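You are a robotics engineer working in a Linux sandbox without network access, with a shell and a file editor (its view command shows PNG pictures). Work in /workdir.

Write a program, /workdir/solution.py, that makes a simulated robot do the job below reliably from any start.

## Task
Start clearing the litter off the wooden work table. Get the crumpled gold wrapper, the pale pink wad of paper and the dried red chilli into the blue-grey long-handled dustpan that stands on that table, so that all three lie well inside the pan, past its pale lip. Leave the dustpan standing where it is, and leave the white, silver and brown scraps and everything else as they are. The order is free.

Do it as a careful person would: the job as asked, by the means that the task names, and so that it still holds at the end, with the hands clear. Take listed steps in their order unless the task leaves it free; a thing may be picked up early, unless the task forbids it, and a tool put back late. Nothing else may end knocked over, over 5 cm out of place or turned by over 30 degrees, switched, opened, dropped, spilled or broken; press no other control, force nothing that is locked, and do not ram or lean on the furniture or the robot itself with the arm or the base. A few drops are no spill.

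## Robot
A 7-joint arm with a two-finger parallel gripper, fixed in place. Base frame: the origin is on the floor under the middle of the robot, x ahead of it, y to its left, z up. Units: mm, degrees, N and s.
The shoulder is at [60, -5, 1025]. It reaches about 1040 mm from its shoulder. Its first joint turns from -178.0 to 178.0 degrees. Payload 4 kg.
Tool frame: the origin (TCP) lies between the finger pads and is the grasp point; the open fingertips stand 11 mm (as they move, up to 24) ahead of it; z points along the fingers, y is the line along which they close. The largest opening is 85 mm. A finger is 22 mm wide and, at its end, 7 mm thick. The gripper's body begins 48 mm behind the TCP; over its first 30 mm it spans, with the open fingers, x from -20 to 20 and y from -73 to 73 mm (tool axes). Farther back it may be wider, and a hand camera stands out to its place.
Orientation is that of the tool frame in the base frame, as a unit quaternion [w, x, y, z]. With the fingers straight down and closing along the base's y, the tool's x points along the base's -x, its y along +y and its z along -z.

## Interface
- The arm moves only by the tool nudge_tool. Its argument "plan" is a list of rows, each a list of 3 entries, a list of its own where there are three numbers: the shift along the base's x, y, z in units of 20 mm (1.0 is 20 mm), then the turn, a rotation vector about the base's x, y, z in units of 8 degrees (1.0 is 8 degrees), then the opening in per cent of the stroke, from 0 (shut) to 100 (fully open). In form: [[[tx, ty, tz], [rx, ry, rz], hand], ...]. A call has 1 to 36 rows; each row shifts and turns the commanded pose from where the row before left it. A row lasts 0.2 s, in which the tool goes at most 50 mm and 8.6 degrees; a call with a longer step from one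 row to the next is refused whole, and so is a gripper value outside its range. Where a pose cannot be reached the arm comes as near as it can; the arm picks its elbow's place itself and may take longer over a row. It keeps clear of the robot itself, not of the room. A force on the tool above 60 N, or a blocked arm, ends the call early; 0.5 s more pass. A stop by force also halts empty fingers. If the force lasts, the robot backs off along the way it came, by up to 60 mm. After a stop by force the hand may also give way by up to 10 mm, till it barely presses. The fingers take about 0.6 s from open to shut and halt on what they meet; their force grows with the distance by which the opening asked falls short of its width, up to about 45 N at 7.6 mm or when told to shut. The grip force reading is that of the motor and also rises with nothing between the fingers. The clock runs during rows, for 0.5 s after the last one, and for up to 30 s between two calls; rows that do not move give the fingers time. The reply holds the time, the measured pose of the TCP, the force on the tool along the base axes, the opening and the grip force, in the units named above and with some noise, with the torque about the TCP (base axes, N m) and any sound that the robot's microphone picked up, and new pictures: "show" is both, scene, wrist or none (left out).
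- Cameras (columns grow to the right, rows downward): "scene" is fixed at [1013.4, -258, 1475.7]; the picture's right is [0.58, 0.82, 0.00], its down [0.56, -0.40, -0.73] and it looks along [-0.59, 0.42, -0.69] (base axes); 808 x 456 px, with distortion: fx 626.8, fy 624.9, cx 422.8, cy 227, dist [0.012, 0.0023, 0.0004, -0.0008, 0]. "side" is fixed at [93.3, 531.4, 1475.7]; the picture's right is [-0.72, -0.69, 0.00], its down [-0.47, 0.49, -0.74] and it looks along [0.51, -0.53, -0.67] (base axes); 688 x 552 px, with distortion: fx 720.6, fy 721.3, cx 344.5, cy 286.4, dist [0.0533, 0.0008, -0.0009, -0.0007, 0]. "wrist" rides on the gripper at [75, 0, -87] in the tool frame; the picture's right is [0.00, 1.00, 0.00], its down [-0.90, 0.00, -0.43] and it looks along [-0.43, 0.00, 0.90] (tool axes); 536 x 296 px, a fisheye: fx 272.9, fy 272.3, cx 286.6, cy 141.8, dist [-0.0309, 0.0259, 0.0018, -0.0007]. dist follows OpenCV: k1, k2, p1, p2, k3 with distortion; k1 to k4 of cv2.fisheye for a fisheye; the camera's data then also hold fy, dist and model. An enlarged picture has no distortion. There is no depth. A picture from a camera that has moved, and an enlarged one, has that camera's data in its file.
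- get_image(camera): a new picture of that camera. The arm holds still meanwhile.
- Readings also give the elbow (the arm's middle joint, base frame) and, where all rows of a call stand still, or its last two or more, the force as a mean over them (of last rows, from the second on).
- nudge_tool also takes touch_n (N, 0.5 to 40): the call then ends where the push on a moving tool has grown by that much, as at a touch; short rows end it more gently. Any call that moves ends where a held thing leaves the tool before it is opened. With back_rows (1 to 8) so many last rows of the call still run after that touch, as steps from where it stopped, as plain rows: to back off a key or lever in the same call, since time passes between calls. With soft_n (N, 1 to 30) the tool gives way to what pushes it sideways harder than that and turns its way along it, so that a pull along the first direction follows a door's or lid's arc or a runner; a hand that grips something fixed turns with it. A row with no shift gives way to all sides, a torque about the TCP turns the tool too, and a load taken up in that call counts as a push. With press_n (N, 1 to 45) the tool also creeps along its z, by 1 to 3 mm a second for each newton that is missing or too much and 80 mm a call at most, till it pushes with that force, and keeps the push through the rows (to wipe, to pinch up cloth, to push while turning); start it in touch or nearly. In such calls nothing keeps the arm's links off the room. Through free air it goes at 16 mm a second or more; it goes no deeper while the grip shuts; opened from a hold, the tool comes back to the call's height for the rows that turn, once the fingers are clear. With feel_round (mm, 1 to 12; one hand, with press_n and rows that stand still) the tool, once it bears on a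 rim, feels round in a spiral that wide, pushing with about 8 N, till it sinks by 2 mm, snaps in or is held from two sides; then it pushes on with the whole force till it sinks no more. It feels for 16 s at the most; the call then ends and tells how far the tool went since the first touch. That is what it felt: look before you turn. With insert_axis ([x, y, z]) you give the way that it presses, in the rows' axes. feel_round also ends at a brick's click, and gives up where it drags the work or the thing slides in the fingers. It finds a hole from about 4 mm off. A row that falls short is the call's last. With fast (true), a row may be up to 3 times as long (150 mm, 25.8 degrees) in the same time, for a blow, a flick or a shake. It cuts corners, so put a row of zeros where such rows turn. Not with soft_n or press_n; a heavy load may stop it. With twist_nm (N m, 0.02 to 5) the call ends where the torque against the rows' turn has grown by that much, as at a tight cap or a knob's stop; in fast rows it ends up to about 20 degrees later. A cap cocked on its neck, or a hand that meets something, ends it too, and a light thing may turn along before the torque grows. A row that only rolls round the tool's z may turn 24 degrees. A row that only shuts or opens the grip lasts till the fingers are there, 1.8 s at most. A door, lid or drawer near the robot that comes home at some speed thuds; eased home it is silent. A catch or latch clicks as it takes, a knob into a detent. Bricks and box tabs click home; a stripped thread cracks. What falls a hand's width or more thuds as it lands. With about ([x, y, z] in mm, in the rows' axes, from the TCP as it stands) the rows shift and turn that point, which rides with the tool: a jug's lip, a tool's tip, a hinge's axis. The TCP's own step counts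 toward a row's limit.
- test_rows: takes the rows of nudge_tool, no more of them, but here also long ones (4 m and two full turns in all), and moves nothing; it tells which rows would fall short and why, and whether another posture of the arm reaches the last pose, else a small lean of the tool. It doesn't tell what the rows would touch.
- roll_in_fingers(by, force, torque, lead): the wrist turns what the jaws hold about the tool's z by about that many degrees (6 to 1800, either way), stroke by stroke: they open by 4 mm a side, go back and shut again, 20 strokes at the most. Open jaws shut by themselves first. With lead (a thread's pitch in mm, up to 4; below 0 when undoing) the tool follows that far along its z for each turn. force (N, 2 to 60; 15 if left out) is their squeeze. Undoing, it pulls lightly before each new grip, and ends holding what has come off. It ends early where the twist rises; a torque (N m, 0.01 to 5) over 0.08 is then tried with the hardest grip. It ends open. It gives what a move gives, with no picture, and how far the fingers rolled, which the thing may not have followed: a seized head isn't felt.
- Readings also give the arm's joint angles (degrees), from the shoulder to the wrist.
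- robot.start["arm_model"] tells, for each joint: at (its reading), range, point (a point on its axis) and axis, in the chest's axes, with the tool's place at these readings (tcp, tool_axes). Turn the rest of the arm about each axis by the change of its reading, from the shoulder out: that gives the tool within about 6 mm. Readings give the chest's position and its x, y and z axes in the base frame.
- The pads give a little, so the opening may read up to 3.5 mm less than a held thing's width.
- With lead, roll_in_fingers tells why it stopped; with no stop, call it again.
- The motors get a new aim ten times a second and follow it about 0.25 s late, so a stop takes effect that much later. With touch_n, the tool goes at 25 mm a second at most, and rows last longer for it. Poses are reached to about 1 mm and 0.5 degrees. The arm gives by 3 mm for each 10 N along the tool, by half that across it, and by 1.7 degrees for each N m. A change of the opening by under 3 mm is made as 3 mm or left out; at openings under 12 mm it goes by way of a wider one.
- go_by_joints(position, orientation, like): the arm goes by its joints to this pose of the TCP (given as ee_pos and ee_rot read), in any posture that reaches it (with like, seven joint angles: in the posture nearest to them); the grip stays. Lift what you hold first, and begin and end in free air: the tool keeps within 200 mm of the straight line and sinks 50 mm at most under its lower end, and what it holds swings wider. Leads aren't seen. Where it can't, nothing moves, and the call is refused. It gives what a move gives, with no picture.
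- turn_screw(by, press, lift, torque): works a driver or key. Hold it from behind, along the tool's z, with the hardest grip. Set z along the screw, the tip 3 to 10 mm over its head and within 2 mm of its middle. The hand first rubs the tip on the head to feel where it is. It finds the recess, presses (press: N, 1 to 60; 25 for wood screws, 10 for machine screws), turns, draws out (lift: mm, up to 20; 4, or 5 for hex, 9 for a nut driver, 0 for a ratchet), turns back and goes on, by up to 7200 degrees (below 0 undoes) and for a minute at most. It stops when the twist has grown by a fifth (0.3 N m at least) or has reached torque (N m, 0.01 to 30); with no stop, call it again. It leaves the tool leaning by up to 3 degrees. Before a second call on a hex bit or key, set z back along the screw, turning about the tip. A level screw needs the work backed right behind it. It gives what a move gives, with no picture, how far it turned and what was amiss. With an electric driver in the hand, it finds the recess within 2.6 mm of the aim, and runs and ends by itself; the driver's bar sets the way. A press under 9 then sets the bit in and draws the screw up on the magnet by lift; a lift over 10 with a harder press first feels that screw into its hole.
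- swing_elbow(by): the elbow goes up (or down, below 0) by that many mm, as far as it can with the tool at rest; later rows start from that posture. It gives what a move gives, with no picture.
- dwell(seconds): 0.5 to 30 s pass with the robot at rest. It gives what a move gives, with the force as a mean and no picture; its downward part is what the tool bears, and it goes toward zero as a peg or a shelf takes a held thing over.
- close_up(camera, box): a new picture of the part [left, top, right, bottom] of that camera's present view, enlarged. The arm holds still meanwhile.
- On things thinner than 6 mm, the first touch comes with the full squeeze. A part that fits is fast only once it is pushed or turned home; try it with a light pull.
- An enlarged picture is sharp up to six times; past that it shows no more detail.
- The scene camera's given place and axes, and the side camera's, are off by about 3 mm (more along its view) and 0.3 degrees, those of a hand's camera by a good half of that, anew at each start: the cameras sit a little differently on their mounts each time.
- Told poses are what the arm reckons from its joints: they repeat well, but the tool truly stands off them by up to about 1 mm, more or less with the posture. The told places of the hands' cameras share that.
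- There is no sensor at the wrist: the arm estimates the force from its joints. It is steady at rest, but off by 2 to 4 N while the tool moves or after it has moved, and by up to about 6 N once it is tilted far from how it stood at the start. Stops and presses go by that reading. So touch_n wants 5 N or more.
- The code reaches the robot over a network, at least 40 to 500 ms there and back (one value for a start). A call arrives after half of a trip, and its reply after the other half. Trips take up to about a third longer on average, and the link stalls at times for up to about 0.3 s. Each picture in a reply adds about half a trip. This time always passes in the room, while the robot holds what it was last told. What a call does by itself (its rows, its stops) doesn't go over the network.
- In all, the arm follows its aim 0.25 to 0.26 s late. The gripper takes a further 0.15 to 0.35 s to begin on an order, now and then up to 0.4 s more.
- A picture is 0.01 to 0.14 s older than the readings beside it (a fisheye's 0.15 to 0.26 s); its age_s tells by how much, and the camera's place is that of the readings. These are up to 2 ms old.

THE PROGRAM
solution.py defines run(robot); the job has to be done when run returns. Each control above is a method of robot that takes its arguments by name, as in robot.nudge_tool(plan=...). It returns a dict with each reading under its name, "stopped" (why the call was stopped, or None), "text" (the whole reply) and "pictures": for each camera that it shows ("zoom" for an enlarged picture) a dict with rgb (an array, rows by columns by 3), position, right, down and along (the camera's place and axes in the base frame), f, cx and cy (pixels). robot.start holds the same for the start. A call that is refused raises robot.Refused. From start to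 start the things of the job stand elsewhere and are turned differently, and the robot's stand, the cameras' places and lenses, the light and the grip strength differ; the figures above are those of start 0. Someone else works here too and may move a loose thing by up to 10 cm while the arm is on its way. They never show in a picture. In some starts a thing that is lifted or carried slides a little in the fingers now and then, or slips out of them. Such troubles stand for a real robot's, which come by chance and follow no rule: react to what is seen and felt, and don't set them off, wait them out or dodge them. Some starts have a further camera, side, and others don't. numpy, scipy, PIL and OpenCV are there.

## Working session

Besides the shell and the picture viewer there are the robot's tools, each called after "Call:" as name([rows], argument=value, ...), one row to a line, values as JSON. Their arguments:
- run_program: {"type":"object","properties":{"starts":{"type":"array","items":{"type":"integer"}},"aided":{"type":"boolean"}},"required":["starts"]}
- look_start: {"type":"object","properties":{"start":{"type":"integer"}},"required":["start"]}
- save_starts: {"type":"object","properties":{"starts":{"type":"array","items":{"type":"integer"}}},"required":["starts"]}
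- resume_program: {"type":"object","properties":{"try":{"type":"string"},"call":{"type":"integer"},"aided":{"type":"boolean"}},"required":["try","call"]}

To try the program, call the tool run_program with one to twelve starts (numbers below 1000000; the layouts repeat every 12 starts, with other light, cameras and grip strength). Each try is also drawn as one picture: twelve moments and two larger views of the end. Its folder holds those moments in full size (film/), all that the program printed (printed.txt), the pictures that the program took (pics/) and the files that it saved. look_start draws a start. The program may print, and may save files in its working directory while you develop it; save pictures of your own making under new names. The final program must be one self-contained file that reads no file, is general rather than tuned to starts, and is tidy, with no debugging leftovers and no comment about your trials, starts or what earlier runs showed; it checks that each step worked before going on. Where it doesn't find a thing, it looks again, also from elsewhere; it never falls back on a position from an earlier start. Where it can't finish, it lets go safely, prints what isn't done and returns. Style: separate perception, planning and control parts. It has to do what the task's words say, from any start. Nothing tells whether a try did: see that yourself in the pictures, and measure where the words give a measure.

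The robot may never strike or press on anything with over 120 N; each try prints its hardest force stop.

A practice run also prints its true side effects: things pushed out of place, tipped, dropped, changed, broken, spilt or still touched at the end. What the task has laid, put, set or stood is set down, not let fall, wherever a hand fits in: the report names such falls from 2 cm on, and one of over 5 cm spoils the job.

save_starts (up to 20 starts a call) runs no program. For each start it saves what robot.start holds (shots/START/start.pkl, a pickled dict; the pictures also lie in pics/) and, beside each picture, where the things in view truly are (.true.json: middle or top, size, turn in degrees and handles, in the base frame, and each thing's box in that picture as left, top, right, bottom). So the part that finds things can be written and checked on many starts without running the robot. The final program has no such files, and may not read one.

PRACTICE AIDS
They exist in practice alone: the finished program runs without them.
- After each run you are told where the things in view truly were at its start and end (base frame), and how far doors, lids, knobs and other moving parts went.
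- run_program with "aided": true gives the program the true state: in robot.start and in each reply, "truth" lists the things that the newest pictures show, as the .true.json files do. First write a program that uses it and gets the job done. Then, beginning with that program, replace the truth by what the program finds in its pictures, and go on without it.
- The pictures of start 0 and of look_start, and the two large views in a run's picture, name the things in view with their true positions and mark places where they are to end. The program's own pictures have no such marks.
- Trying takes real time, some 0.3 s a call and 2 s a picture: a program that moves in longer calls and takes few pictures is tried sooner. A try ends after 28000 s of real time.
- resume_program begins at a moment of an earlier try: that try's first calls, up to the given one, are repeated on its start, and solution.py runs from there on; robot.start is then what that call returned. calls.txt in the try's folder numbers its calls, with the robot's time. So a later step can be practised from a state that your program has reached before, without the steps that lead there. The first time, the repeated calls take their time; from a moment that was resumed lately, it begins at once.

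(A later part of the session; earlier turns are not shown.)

```bash
cd /workdir; wc -l src/*.py; cat src/a_geometry.py src/b_perception.py
```

```text
  302 src/a_geometry.py
  402 src/b_perception.py
  304 src/c_planning.py
  379 src/d_control.py
    6 src/e_dbg.py
 1393 total
"""Picks the gold wrapper, the pink wad and the red chilli off the table and sets them down in the dustpan.

Parts: shapes and kinematics, perception, planning, control.
Units are mm and degrees, in the base frame unless said otherwise.

A pose is [x, y, z, heading, lean_x, lean_y]: the TCP, the compass direction of the tool's x (the
camera's side), and the angle and direction by which the wrist leans away from above the TCP.
Bodies are modelled as sets of balls, rows of [x, y, z, radius].
"""
from dataclasses import dataclass, replace
from itertools import permutations

import cv2
import numpy as np
from scipy.optimize import minimize
from scipy.spatial import cKDTree
from scipy.spatial.transform import Rotation


# ======================================================================================
# Shapes and kinematics
# ======================================================================================

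@dataclass(frozen=True)
class Kind:
    """A piece of litter, and the way to hold it."""
    name: str
    height: float
    length: float       # of its coloured part, seen from above
    width: float
    hue: tuple          # see View
    grip_angle: float   # from its length to the line along which the fingers close
    leeway: float       # how far that angle may well be off
    grip_width: float   # the opening of the fingers when they are shut on it


# The wrapper is a wedge that squeezes out of a grip across its sides, so it is held end to end.
CHILLI = Kind("dried red chilli", 12, 72, 12, (0.6, 0.3), grip_angle=90, leeway=8, grip_width=13)
WRAPPER = Kind("gold wrapper", 24, 60, 40, (-0.13, -0.08), grip_angle=4, leeway=4, grip_width=60)
WAD = Kind("pink wad", 26, 44, 34, (-0.09, 0.39), grip_angle=90, leeway=25, grip_width=21)
LITTER = (CHILLI, WRAPPER, WAD)
STALK = 35          # the chilli's dark stalk reaches this far past its red body

STROKE = 85.0       # widest opening of the fingers
WRIST_BACK = 309.5  # from the TCP back to the wrist joint
UP = np.array([0.0, 0.0, 1.0])


def direction(degrees):
    """Level unit vectors in these compass directions."""
    angle = np.radians(degrees)
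    return np.stack([np.cos(angle), np.sin(angle)], -1)


def bearing(vector):
    return np.degrees(np.arctan2(vector[..., 1], vector[..., 0]))


def wrap(degrees):
    return (degrees + 180) % 360 - 180


def norm(vectors):
    return np.linalg.norm(vectors, axis=-1)


def excess(value, limit=0.0):
    return np.maximum(value - limit, 0.0)


def grid(*axes):
    """All combinations of the values on these axes, one to a row."""
    return np.stack(np.meshgrid(*axes, indexing="ij"), -1).reshape(-1, len(axes)).astype(float)


def join(*columns):
    """Stacks arrays side by side along their last axis; a plain number fills a column."""
    shape = np.broadcast_shapes(*(np.shape(c)[:-1] for c in columns))
    return np.concatenate([np.broadcast_to(c, shape + (np.shape(c)[-1:] or (1,))) for c in columns], -1)


def ball_gaps(balls, others):
    """The gap from each of the balls to the nearest of the others."""
    gaps = np.full(balls.shape[:-1], np.inf)
    for other in others:
        gaps = np.minimum(gaps, norm(balls[..., :3] - other[:3]) - other[3])
    return gaps - balls[..., 3]


def lowest(balls):
    return (balls[..., 2] - balls[..., 3]).min(-1)


def tool_axes(poses):
    """The tool's x, y and z at these poses, as the columns of matrices."""
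    flat = np.reshape(poses, (-1, 6))
    x = join(direction(flat[:, 3]), 0)
    upright = np.stack([x, np.cross(-UP, x), np.broadcast_to(-UP, x.shape)], -1)
    lean = Rotation.from_rotvec(join(-flat[:, 5:6], flat[:, 4:5], 0), degrees=True).as_matrix()
    return (lean @ upright).reshape(np.shape(poses)[:-1] + (3, 3))


def backed_off(poses, distance):
    """The poses drawn back along the fingers."""
    return poses - join(distance * tool_axes(poses)[..., 2], 0, 0, 0)


def raised(poses, distance):
    return poses + np.multiply.outer(distance, [0, 0, 1, 0, 0, 0])


def from_tool(poses, balls):
    """Where balls that ride on the tool are at these poses."""
    return join(poses[..., None, :3] + balls[:, :3] @ np.swapaxes(tool_axes(poses), -1, -2), balls[:, 3:])


def to_tool(pose, balls):
    return join((balls[:, :3] - pose[:3]) @ tool_axes(pose), balls[:, 3:])


def finger_reach(opening):
    """How far the fingertips stand ahead of the TCP."""
    return np.interp(opening, [17, 30, 42, 59, 72, STROKE], [24, 23.1, 22, 18.6, 15.2, 10.5])


def fingertips(opening):
    """The corners of the fingertips in the tool frame, as small balls."""
    return np.array([[x, side * (opening / 2 + y), finger_reach(opening) - 1.5, 1.5]
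                     for side in (-1, 1) for x in (-9.5, 9.5) for y in (1.5, 5.5)])


def hand_balls(opening):
    """The fingers, the gripper's body, its cameras and the last link, in the tool frame."""
    half, tip = opening / 2, finger_reach(opening)
    finger = [(x, half + 3.5, tip - back, 7) for x in (-6, 6) for back in (7, 19)]
    finger += [(0, half + 7, tip - 32, 14), (0, half + 13, tip - 46, 19),
               (0, 36 + 0.42 * half, tip - 65, 20), (0, 42 + 0.28 * half, -68, 20)]
    body = [(0, 0, -72, 32), (0, 0, -105, 43), (0, 0, -145, 45), (0, 0, -185, 45), (0, 0, -225, 45),
            (0, 0, -265, 50), (52, 0, -105, 17), (81, 0, -100, 22), (-45, 0, -106, 30),
            (58, -30, -150, 22), (58, 0, -152, 24), (58, 30, -150, 22)]
    return np.array(finger + [(x, -y, z, r) for x, y, z, r in finger] + body, float)


class Arm:
    """The arm's kinematics, built from the model that the robot gives of itself."""

    def __init__(self, start):
        model = start["arm_model"]
        axes, origin = np.array(start["chest axes"]), np.array(start["chest position"])
        self.zero = np.array(model["at"])
        self.limits = np.array(model["range"])
        self.points = np.array(model["point"]) @ axes + origin
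        self.axes = np.array(model["axis"]) @ axes
        self.axes /= norm(self.axes)[:, None]
        self.tcp = np.array(model["tcp"]) @ axes + origin
        self.tool = (np.array(model["tool_axes"]) @ axes).T
        self.shoulder = np.array([*self.points[0, :2], self.points[1, 2]])
        self.upper = norm(self.points[3] - self.points[1])
        self.fore = norm(self.points[5] - self.points[3])

    def forward(self, joints):
        """The TCP, the tool's axes, and a point and the direction of each joint's axis."""
        turns = Rotation.from_rotvec(self.axes * (joints - self.zero)[:, None], degrees=True).as_matrix()
        turn, shift, points, axes = np.eye(3), np.zeros(3), [], []
        for point, axis, own in zip(self.points, self.axes, turns):
            points.append(turn @ point + shift)
            axes.append(turn @ axis)
            turn, shift = turn @ own, turn @ (point - own @ point) + shift
        return turn @ self.tcp + shift, turn @ self.tool, np.array(points), np.array(axes)

    def track(self, joints, path):
        """The joint angles and elbow places that the arm takes along a path, by least joint motion."""
        angles, elbows = [], []
        for position, wanted in zip(path[:, :3], tool_axes(path)):
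            for _ in range(2):
                tcp, tool, points, axes = self.forward(joints)
                error = np.r_[(position - tcp) / 1000, Rotation.from_matrix(wanted @ tool.T).as_rotvec()]
                jacobian = np.r_[np.cross(axes, tcp - points).T / 1000, axes.T]
                step = jacobian.T @ np.linalg.solve(jacobian @ jacobian.T + 1e-5 * np.eye(6), error)
                joints = joints + np.degrees(step)
            angles.append(joints)
            elbows.append(points[3])
        return np.array(angles), np.array(elbows)

    def upright_elbow(self, wrists):
        """Where the elbow is when it stands straight above the line from shoulder to wrist."""
        span = norm(wrists - self.shoulder)[..., None]
        along = (wrists - self.shoulder) / span
        across = UP - along * along[..., 2:]
        foot = (span ** 2 + self.upper ** 2 - self.fore ** 2) / (2 * span)
        rise = np.sqrt(excess(self.upper ** 2 - foot ** 2))
        return self.shoulder + along * foot + across / norm(across)[..., None] * rise

    def link_balls(self, elbows, wrists):
        """The upper arm and the forearm."""
        elbows, wrists = elbows[..., None, :], wrists[..., None, :]
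        upper = self.shoulder + np.linspace(0, 1, 9)[:, None] * (elbows - self.shoulder)
        fore = elbows + np.linspace(0, 1, 8)[1:, None] * (wrists - elbows)
        radii = np.array([62, 56, 52, 50, 50, 50, 52, 58, 64, 58, 52, 46, 46, 48, 52, 58], float)
        return join(np.concatenate([upper, fore], -2), radii[:, None])

    def facing(self, poses):
        """The compass direction in which the arm stretches out to these poses."""
        return bearing(wrist_of(poses) - self.shoulder)


def wrist_of(poses):
    return backed_off(poses, WRIST_BACK)[..., :3]


@dataclass(frozen=True)
class Pan:
    """The dustpan's place. Its own frame: origin on the table under the label, x across, y inward."""
    x: float
    y: float
    table: float
    yaw: float

    FLOOR = 3           # height of its floor over the table
    HALF_WIDTH = 135
    LIP_FRONT = -128.5
    LIP_BACK = -96
    BACK = 140

    def to_base(self, rows):
        """Points or balls, from the pan's frame to the base frame."""
        level = rows[..., :1] * direction(self.yaw) + rows[..., 1:2] * direction(self.yaw + 90)
        return join(level + (self.x, self.y), rows[..., 2:3] + self.table, rows[..., 3:])

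    def local(self, points):
        offset = points[..., :2] - (self.x, self.y)
        return np.stack([offset @ direction(self.yaw), offset @ direction(self.yaw + 90)], -1)

    def covers(self, points, margin=0.0):
        x, y = np.moveaxis(self.local(points), -1, 0)
        return (abs(x) < self.HALF_WIDTH + margin) & (y > self.LIP_FRONT - margin) & (y < self.BACK + margin)

    def ground(self, point):
        """The height of what lies under this point: the pan's floor or the table."""
        return self.table + self.FLOOR * float(self.covers(point, -10))

    def depth_inside(self, balls):
        """How far the outermost of these balls lies within the flat floor behind the lip."""
        x, y = np.moveaxis(self.local(balls), -1, 0)
        return (np.minimum(110 - abs(x), -self.LIP_BACK - abs(y)) - balls[..., 3]).min(-1)

    def rim(self):
        """Balls along the top edge of the side walls, the back wall and its comb."""
        corners = np.array([[132, -112, 12], [132, -50, 53], [132, 0, 76], [130, 50, 92], [126, 95, 101],
                            [105, 122, 106], [60, 122, 110], [0, 122, 112]], float)
        side = np.concatenate([np.linspace(a, b, 7) for a, b in zip(corners, corners[1:])])
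        radii = np.interp(side[:, 1], [60, 122], [4, 16])
        side = join(side - UP * excess(radii, 4)[:, None], radii[:, None])
        return self.to_base(np.r_[side, side * (-1, 1, 1, 1)])

    def walls(self):
        """Balls that fill the walls from the rim down."""
        rim = self.rim()[::2]
        layers = [join(rim[:, :2], self.table + share * (rim[:, 2:3] - self.table), 14)
                  for share in (0.1, 0.3, 0.5, 0.7, 0.95)]
        return np.concatenate(layers)

    def handle(self):
        """Balls along the long handle, which leans back a little and ends in a bent grip."""
        z = np.arange(0, 890, 15.0)
        y = np.interp(z, [0, 100, 740, 886], [106, 108, 133, 180])
        radii = np.interp(z, [110, 130, 700, 800], [16, 12, 13, 45])
        return self.to_base(np.stack([0 * z, y, z, radii], -1))

    def distance_to(self, other):
        """The farthest that any corner of the pan lies from the same corner of the other."""
        corners = grid([-self.HALF_WIDTH, self.HALF_WIDTH], [self.LIP_FRONT, self.BACK], [0])
        return norm((self.to_base(corners) - other.to_base(corners))[:, :2]).max()


@dataclass(frozen=True)
class State:
    """What the robot's readings say of the arm."""
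    pose: np.ndarray
    joints: np.ndarray
    elbow: np.ndarray
    opening: float

    @staticmethod
    def read(reply, arm):
        w, x, y, z = reply["ee_rot"]
        axes = Rotation.from_quat([x, y, z, w]).as_matrix()
        back = -axes[:, 2]
        lean = direction(bearing(back)) * np.degrees(np.arccos(np.clip(back[2], -1, 1)))
        pose = np.r_[reply["ee_pos"], 0, lean]
        own_x = axes[:, 0] @ tool_axes(pose)
        joints = np.array(reply["joint angles"], float)
        # Headings aren't wrapped: they count along with the last joint, which can't turn all round.
        expected = arm.facing(pose) + joints[6]
        pose[3] = expected + wrap(-bearing(own_x) - expected)
        return State(pose, joints, np.array(reply["elbow"], float), float(reply["gripper_width"]))

    def balls(self, arm):
        return np.r_[from_tool(self.pose, hand_balls(self.opening)),
                     arm.link_balls(self.elbow, wrist_of(self.pose))]


# ======================================================================================
# Perception
# ======================================================================================

@dataclass(frozen=True)
class Patch:
    """A square of a level plane, cut into cells: rows run along y, columns along x."""
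    x: float
    y: float
    half: float
    cell: float

    @property
    def size(self):
        return int(2 * self.half / self.cell) + 1

    def place(self, rows, columns):
        return np.stack([columns, rows], -1) * self.cell + (self.x - self.half, self.y - self.half)

    def index(self, points):
        cells = np.rint((points[..., :2] - (self.x - self.half, self.y - self.half)) / self.cell)
        cells = np.clip(cells, 0, self.size - 1).astype(int)
        return cells[..., 1], cells[..., 0]

    def points(self, z):
        return join(self.place(*np.indices((self.size, self.size))), z)

    def disc(self, radius):
        return cv2.getStructuringElement(cv2.MORPH_ELLIPSE, (2 * int(round(radius / self.cell)) + 1,) * 2)

    def opened(self, mask, radius):
        return cv2.morphologyEx(mask.astype(np.uint8), cv2.MORPH_OPEN, self.disc(radius)) > 0

    def closed(self, mask, radius):
        return cv2.morphologyEx(mask.astype(np.uint8), cv2.MORPH_CLOSE, self.disc(radius)) > 0

    def distance(self, mask):
        """Each cell's distance from the mask."""
        return np.minimum(cv2.distanceTransform((~mask).astype(np.uint8), cv2.DIST_L2, 5), 1e4) * self.cell

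    def depth(self, mask):
        """How far within the mask each cell lies; below 0 outside it."""
        return self.distance(~mask) - self.distance(mask)

    def ring(self, mask, near, far):
        distance = self.distance(mask)
        return (distance > near) & (distance < far)


def workspace(cell):
< truncated lines 360-381 >
...& (row > 1) & (row < height - 2)


def hidden(eye, points, balls):
    """Whether any of the balls stands in the line of sight from the eye to each point."""
    rays = (points - eye).astype(np.float32)
    lengths = norm(rays)
    rays /= lengths[..., None]
    covered = np.zeros(lengths.shape, bool)
    for ball in balls:
        offset = (ball[:3] - eye).astype(np.float32)
        square = float(offset @ offset - ball[3] ** 2)
        if square > 0:
            along = rays @ offset
            covered |= (along > square ** 0.5) & (along < lengths)
    return covered


class View:
    """A picture whose colours are told relative to the table's wood, which cancels light and cast.

    The channels are redness log(R/G), blueness log(B/G) and brightness log(G), all 0 on the wood.
    """

    def __init__(self, picture, robot_balls):
        self.camera = picture
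        self.eye = np.array(picture["position"], float)
        self.robot_balls = robot_balls + (0, 0, 0, 3)
        red, green, blue = np.moveaxis(np.log(cv2.GaussianBlur(np.float32(picture["rgb"]), (0, 0), 0.8) + 4), -1, 0)
        colours = np.stack([red - green, blue - green, green], -1)
        orange = colours[(abs(colours[..., 0] - 0.22) < 0.22) & (abs(colours[..., 1] + 0.38) < 0.24) & (green > 3.4)]
        self.colours = colours - np.median(orange, 0) if len(orange) > 500 else np.full_like(colours, 9)

    def sample(self, points):
        """The colours at these points, and whether the points fall within the picture."""
        column, row, inside = project(self.camera, np.reshape(points, (-1,) + points.shape[-2:]))
        colours = cv2.remap(self.colours, np.float32(column), np.float32(row), cv2.INTER_LINEAR)
        return colours.reshape(points.shape), inside.reshape(points.shape[:-1])

    def in_sight(self, points, screens=()):
        """Whether these points are in sight past the robot and other screens."""
        return ~hidden(self.eye, points, [*self.robot_balls, *screens])

    def look(self, points, screens=()):
        """The colours at these points, and whether they are in the picture and in sight."""
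        colours, seen = self.sample(points)
        seen[seen] = self.in_sight(points[seen], screens)
        return colours, seen


WOOD_HUE = (0.0, 0.0)
GREY_HUE = (-0.28, 0.39)    # of the pan, and of anything white


def hue_distance(colours, hue, blue_weight=1.0):
    return np.hypot(colours[..., 0] - hue[0], blue_weight * (colours[..., 1] - hue[1]))


def shaded(hue, colours, start, span, change):
    """The hue at these brightnesses: from a given darkness on, the room's bluer light takes over."""
    shade = np.clip((-colours[..., 2] - start) / span, 0, 1)
    return hue[0] + shade * change[0], hue[1] + shade * change[1]


def is_wood(colours):
    slack = np.clip(-0.064 * colours[..., 2], 0, 0.064)
    return hue_distance(colours, shaded(WOOD_HUE, colours, 0, 1, (-0.04, 0.11))) < 0.11 + slack


def is_grey(colours):
    return hue_distance(colours, shaded(GREY_HUE, colours, 0.2, 0.4, (-0.06, 0.06))) < 0.12


def off_pink(colours):
    return hue_distance(colours, WAD.hue, blue_weight=0.6)


def has_colour_of(kind, colours):
    redness, blueness = colours[..., 0], colours[..., 1]
    if kind is CHILLI:
        return (redness > 0.3) & (blueness > -0.1)
    if kind is WRAPPER:
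        return (redness < -0.06) & (redness > -0.3) & (redness + 0.7 * blueness < -0.085)
    return (redness + 0.7 * blueness > 0.095) & (off_pink(colours) < 0.125)


# ----- the dustpan -----

PAN_PATTERN = [  # left, right, front, back, brightness against the wood; later rows lie on top
    (-135, 135, Pan.LIP_FRONT, Pan.LIP_BACK, 0.5),
    (-135, 135, Pan.LIP_BACK, Pan.BACK, -0.32),
    (-53, 53, -18, 19, -0.9),
    (-48, -23, -11, 13, 0.45),
    (-17, 45, -13, 1, 0.5),
]


def pan_pattern(local, blur):
    """The brightness and the greyness expected at points of the pan's frame."""
    def within(value, low, high):
        return 0.5 * (np.tanh((value - low) / blur) - np.tanh((value - high) / blur))

    brightness, greyness = np.zeros(local.shape[:-1]), np.zeros(local.shape[:-1])
    for left, right, front, back, level in PAN_PATTERN:
        share = within(local[..., 0], left, right) * within(local[..., 1], front, back)
        brightness += share * (level - brightness)
        greyness += share * (1 - greyness)
    return brightness, greyness


def on_pan_pattern(local):
    """The parts of the pattern that the walls don't hide: the floor, the lip and the wood before it."""
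    x, y = abs(local[..., 0]), local[..., 1]
    return ((x < 90) & (y > -150) & (y < 50)) | ((x < 155) & (y > -150) & (y < -114))


def pan_outline():
    """Points just within the pan's outline, in its own frame. From no side does wood show at them."""
    rim = Pan(0, 0, 0, 0).rim()[::2, :3] * (0.96, 0.96, 0.92)
    return np.r_[rim, join(rim[:, :2], Pan.FLOOR), grid(np.arange(-128, 129, 16), [Pan.LIP_FRONT + 6], [Pan.FLOOR])]


def pan_features(colours):
    return np.clip(colours[..., 2], -1, 0.8), np.clip(colours[..., 1] / 0.35, 0, 1) * (colours[..., 0] < 0.1)


def search_pan(view, table):
    """The place at which the pan's pattern best matches a view, if the table has this height."""
    area, stencil = workspace(8), Patch(0, 0, 216, 8)
    colours, seen = view.look(area.points(table + Pan.FLOOR))
    grey = is_grey(colours) & seen
    pale, wood = grey & (colours[..., 2] > 0.15), is_wood(colours) & seen
    maps = np.float32([pale, grey & ~pale, wood])
    best, found = -1.0, None
    for yaw in range(0, 360, 9):
        local = Pan(0, 0, table, yaw).local(stencil.points(0))
        brightness, greyness = pan_pattern(local, 1)
        used, front = on_pan_pattern(local), local[..., 1] < Pan.LIP_BACK
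        light, dark = used & (brightness > 0.3), used & (brightness < -0.2)
        weights = [(light & front) / (light & front).sum() + 0.7 * (light & ~front) / (light & ~front).sum(),
                   dark / dark.sum(), (used & (greyness < 0.1)) / (used & (greyness < 0.1)).sum()]
        parts = [cv2.filter2D(m, -1, np.float32(w), borderType=cv2.BORDER_CONSTANT) for m, w in zip(maps, weights)]
        score = parts[0] * (parts[1] + 0.1) * (parts[2] + 0.1)
        if score.max() > best:
            best = score.max()
            found = Pan(*area.place(*np.unravel_index(score.argmax(), score.shape)), table, yaw)
    return found


def fit_pan(view, guess, free_height=False):
    """Refines a guess of the pan's place. Gives the pan and how well its pattern matches (0 to 1)."""
    local = grid(np.arange(-154, 155, 4), np.arange(-149, 50, 3), [Pan.FLOOR])
    local, outline = local[on_pan_pattern(local)], pan_outline()

    def moved(pan, step):
        return Pan(pan.x + step[0], pan.y + step[1], pan.table + sum(step[3:]), pan.yaw + step[2] / 2)

    def mismatch(step, pan, points, edge, brightness, greyness):
        bright, grey = pan_features(view.sample(moved(pan, step).to_base(np.r_[points, edge]))[0])
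        count = len(points)
        return (np.sum(excess(0.3 - grey[count:])) / len(outline)
                - 0.7 * correlation(bright[:count], brightness) - 0.3 * correlation(grey[:count], greyness))

    pan, match = guess, 0.0
    for blur in (9, 3):
        colours, seen = view.look(pan.to_base(local))
        if seen.mean() < 0.7:
            return guess, 0.0
        seen &= ~np.any([has_colour_of(kind, colours) for kind in LITTER], 0)
        edge = outline[view.look(pan.to_base(outline))[1]]
        simplex = np.eye(5, 4, -1) * blur if free_height else np.eye(4, 3, -1) * blur
        result = minimize(mismatch, simplex[0], (pan, local[seen], edge, *pan_pattern(local[seen], blur)),
                          "Nelder-Mead", options={"initial_simplex": simplex, "xatol": 0.2, "fatol": 1e-3})
        pan, match = moved(pan, result.x), -result.fun
    return pan, match


def correlation(a, b):
    a, b = a - a.mean(), b - b.mean()
    return float(a @ b / (norm(a) * norm(b) + 1e-6))


PAN_MATCH = 0.8     # a pattern that matches at least this well is the pan
TABLE_HEIGHTS = (750, 850, 650)     # first guesses that span the heights of work tables


def find_pan(views, table=None):
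    """Searches the views for the pan, and for the table's height unless that is given."""
    for height in TABLE_HEIGHTS if table is None else [table]:
        for view in views:
            pan, match = fit_pan(view, search_pan(view, height), free_height=table is None)
            if match > PAN_MATCH and abs(pan.table - height) < 100:
                return pan
    return None


# ----- the litter -----

@dataclass(frozen=True)
class Sighting:
    """A piece of litter as one view shows it."""
    kind: Kind
    centre: np.ndarray  # its middle, at half its height
    axis: float         # compass direction of its length
    cells: np.ndarray   # the level places that its coloured part covers
    balls: np.ndarray
    quality: float      # 1 for a blob of just the right size, shape and surroundings


def litter_balls(kind, centre, axis, cells):
    """Balls that fill a piece of litter; the chilli's stalk is allowed for at both ends."""
    radius = kind.height / 2
    if kind is CHILLI:
        offsets = np.linspace(-1, 1, 11)[:, None] * direction(axis) * (kind.length / 2 + STALK - radius)
    else:
        rays = direction(axis + np.arange(0, 360, 45))
        extent = np.percentile((cells - centre[:2]) @ rays.T, 99, axis=0)
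        offsets = np.r_[rays * excess(extent, radius)[:, None], [[0, 0]]]
    return join(centre[:2] + offsets, centre[2], radius)


def blobs(area, mask, least, most):
    """The connected parts of a mask, cleared of specks and cracks, that cover so many square mm."""
    mask = area.closed(area.opened(area.closed(mask, 3), 2), 5)
    count, labels, stats, _ = cv2.connectedComponentsWithStats(mask.astype(np.uint8))
    return [labels == i for i in range(1, count) if least < stats[i, cv2.CC_STAT_AREA] * area.cell ** 2 < most]


def find_litter(view, kind, pan, area):
    """All blobs within the area that could be this piece of litter, the likeliest first."""
    points = area.points(pan.ground(np.array([area.x, area.y])) + kind.height / 2)
    colours, seen = view.sample(points)
    mask = has_colour_of(kind, colours) & seen
    seen &= area.distance(area.opened(mask, 2)) < 20
    seen[seen] = view.in_sight(points[seen], np.r_[pan.handle(), pan.walls() - (0, 0, 6, 4)])
    mask &= seen
    usual = 0.72 * kind.length * kind.width
    if kind is WAD:
        # In shade the varnish has a pinkish sheen, which is less blue than the wad next to it.
        for blob in blobs(area, mask, 0.2 * usual, np.inf):
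            mask &= ~blob | (colours[..., 1] > 0.72 * np.percentile(colours[blob, 1], 80))
    found = []
    for blob in blobs(area, mask, 0.2 * usual, 3.5 * usual):
        cells, ring = points[blob][:, :2], area.ring(blob, 3, 11)
        centre = points[blob].mean(0)
        spreads, axes = np.linalg.eigh(np.cov(cells.T))
        quality = (likeness(len(cells) * area.cell ** 2, usual, 0.8) * likeness(4 * spreads[1] ** 0.5, kind.length, 0.45)
                   * colour_likeness(kind, colours[blob], colours[ring & seen], pan.covers(centre))
                   * (0.5 + 0.5 * seen[ring].mean()))
        if quality > 0.2:
            axis = float(bearing(axes[:, 1]))
            found.append(Sighting(kind, centre, axis, cells, litter_balls(kind, centre, axis, cells), quality))
    return sorted(found, key=lambda sighting: -sighting.quality)


def likeness(value, usual, spread):
    return float(np.exp(-0.5 * (np.log(value / usual) / spread) ** 2))


def colour_likeness(kind, inside, around, in_pan):
    """How much a blob looks like this piece on the table or in the pan, not a sheen or something beyond."""
    if len(around) < 10:
        return 0.0
    colour = np.median(inside, 0)
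    contrast = hue_distance(np.array(kind.hue), GREY_HUE if in_pan else WOOD_HUE)
    like = (np.interp(np.median(hue_distance(around, colour)) / contrast, [0.3, 0.6], [0, 1])
            * np.interp(np.mean(is_wood(around) | is_grey(around)), [0, 0.5], [0, 1]))
    if kind is WAD:
        # White and silver scraps are less red, black things are darker, and a flat scrap has no creases.
        light, dark = np.percentile(inside[:, 2], [85, 30])
        like *= (np.interp(off_pink(colour), [0.065, 0.115], [1, 0]) * np.interp(light, [-1.9, -1.5], [0, 1])
                 * np.interp(light - dark, [0.06, 0.15], [0, 1]))
    return float(like)


def table_outline(bare):
    """The table top: the convex outline of the largest stretch of bare wood."""
    contours, _ = cv2.findContours(bare.astype(np.uint8), cv2.RETR_EXTERNAL, cv2.CHAIN_APPROX_SIMPLE)
    outline = np.zeros(bare.shape, np.uint8)
    if contours:
        cv2.fillConvexPoly(outline, cv2.convexHull(max(contours, key=cv2.contourArea)), 1)
    return outline > 0


def find_neighbours(view, sighting, pan):
    """Small balls on whatever else lies round a piece of litter, where the fingers shouldn't land."""
    area = Patch(*sighting.centre[:2], 90, 2)
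    points = area.points(sighting.centre[2] - sighting.kind.height / 4)
    colours, seen = view.look(points)
    own = np.zeros(seen.shape, bool)
    own[area.index(sighting.cells)] = True
    ground = is_wood(colours) | (is_grey(colours) & pan.covers(points))
    other = seen & ~ground & (colours[..., 2] > -1) & (area.distance(own) > 7)
    other = area.opened(other & table_outline(area.opened(ground & seen, 4)), 2)
    other[1::2], other[:, 1::2] = False, False
    return join(points[other], 2)


ELBOW_ROOM = 620    # the free room round the robot
OVERHANG = 120      # a big thing may stand out this far over wood that shows bare


class TableMap:
    """Where the table is bare and where something covers it, gathered from all views so far."""

    def __init__(self):
        self.area = workspace(5)
        self.bare = np.zeros((self.area.size,) * 2, bool)
        self.covered = self.bare.copy()

    def add(self, view, pan):
        colours, seen = view.look(self.area.points(pan.table), np.r_[pan.handle(), pan.walls()] + (0, 0, 0, 6))
        wood = is_wood(colours)
        self.bare |= self.area.opened(seen & wood & (colours[..., 2] > -0.5), 12)
        self.covered |= seen & ~wood

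    def top(self, pan):
        return table_outline(self.bare | pan.covers(self.area.points(0)))

    def tall_things(self, pan, robot):
        """Where something tall may be: on or near big covered stretches, and beyond the table as seen.

        The room next to the robot, and between it and the table, counts as free.
        """
        points, top = self.area.points(0), self.top(pan)
        in_pan = pan.covers(points, 15)
        big = self.area.opened(self.covered & ~self.bare & top & ~in_pan, 42)
        free = table_outline(top | (norm(points[..., :2] - robot[:2]) < ELBOW_ROOM)) & ~big
        return (~free | (self.area.distance(~free & self.covered) < OVERHANG)) & ~in_pan
```

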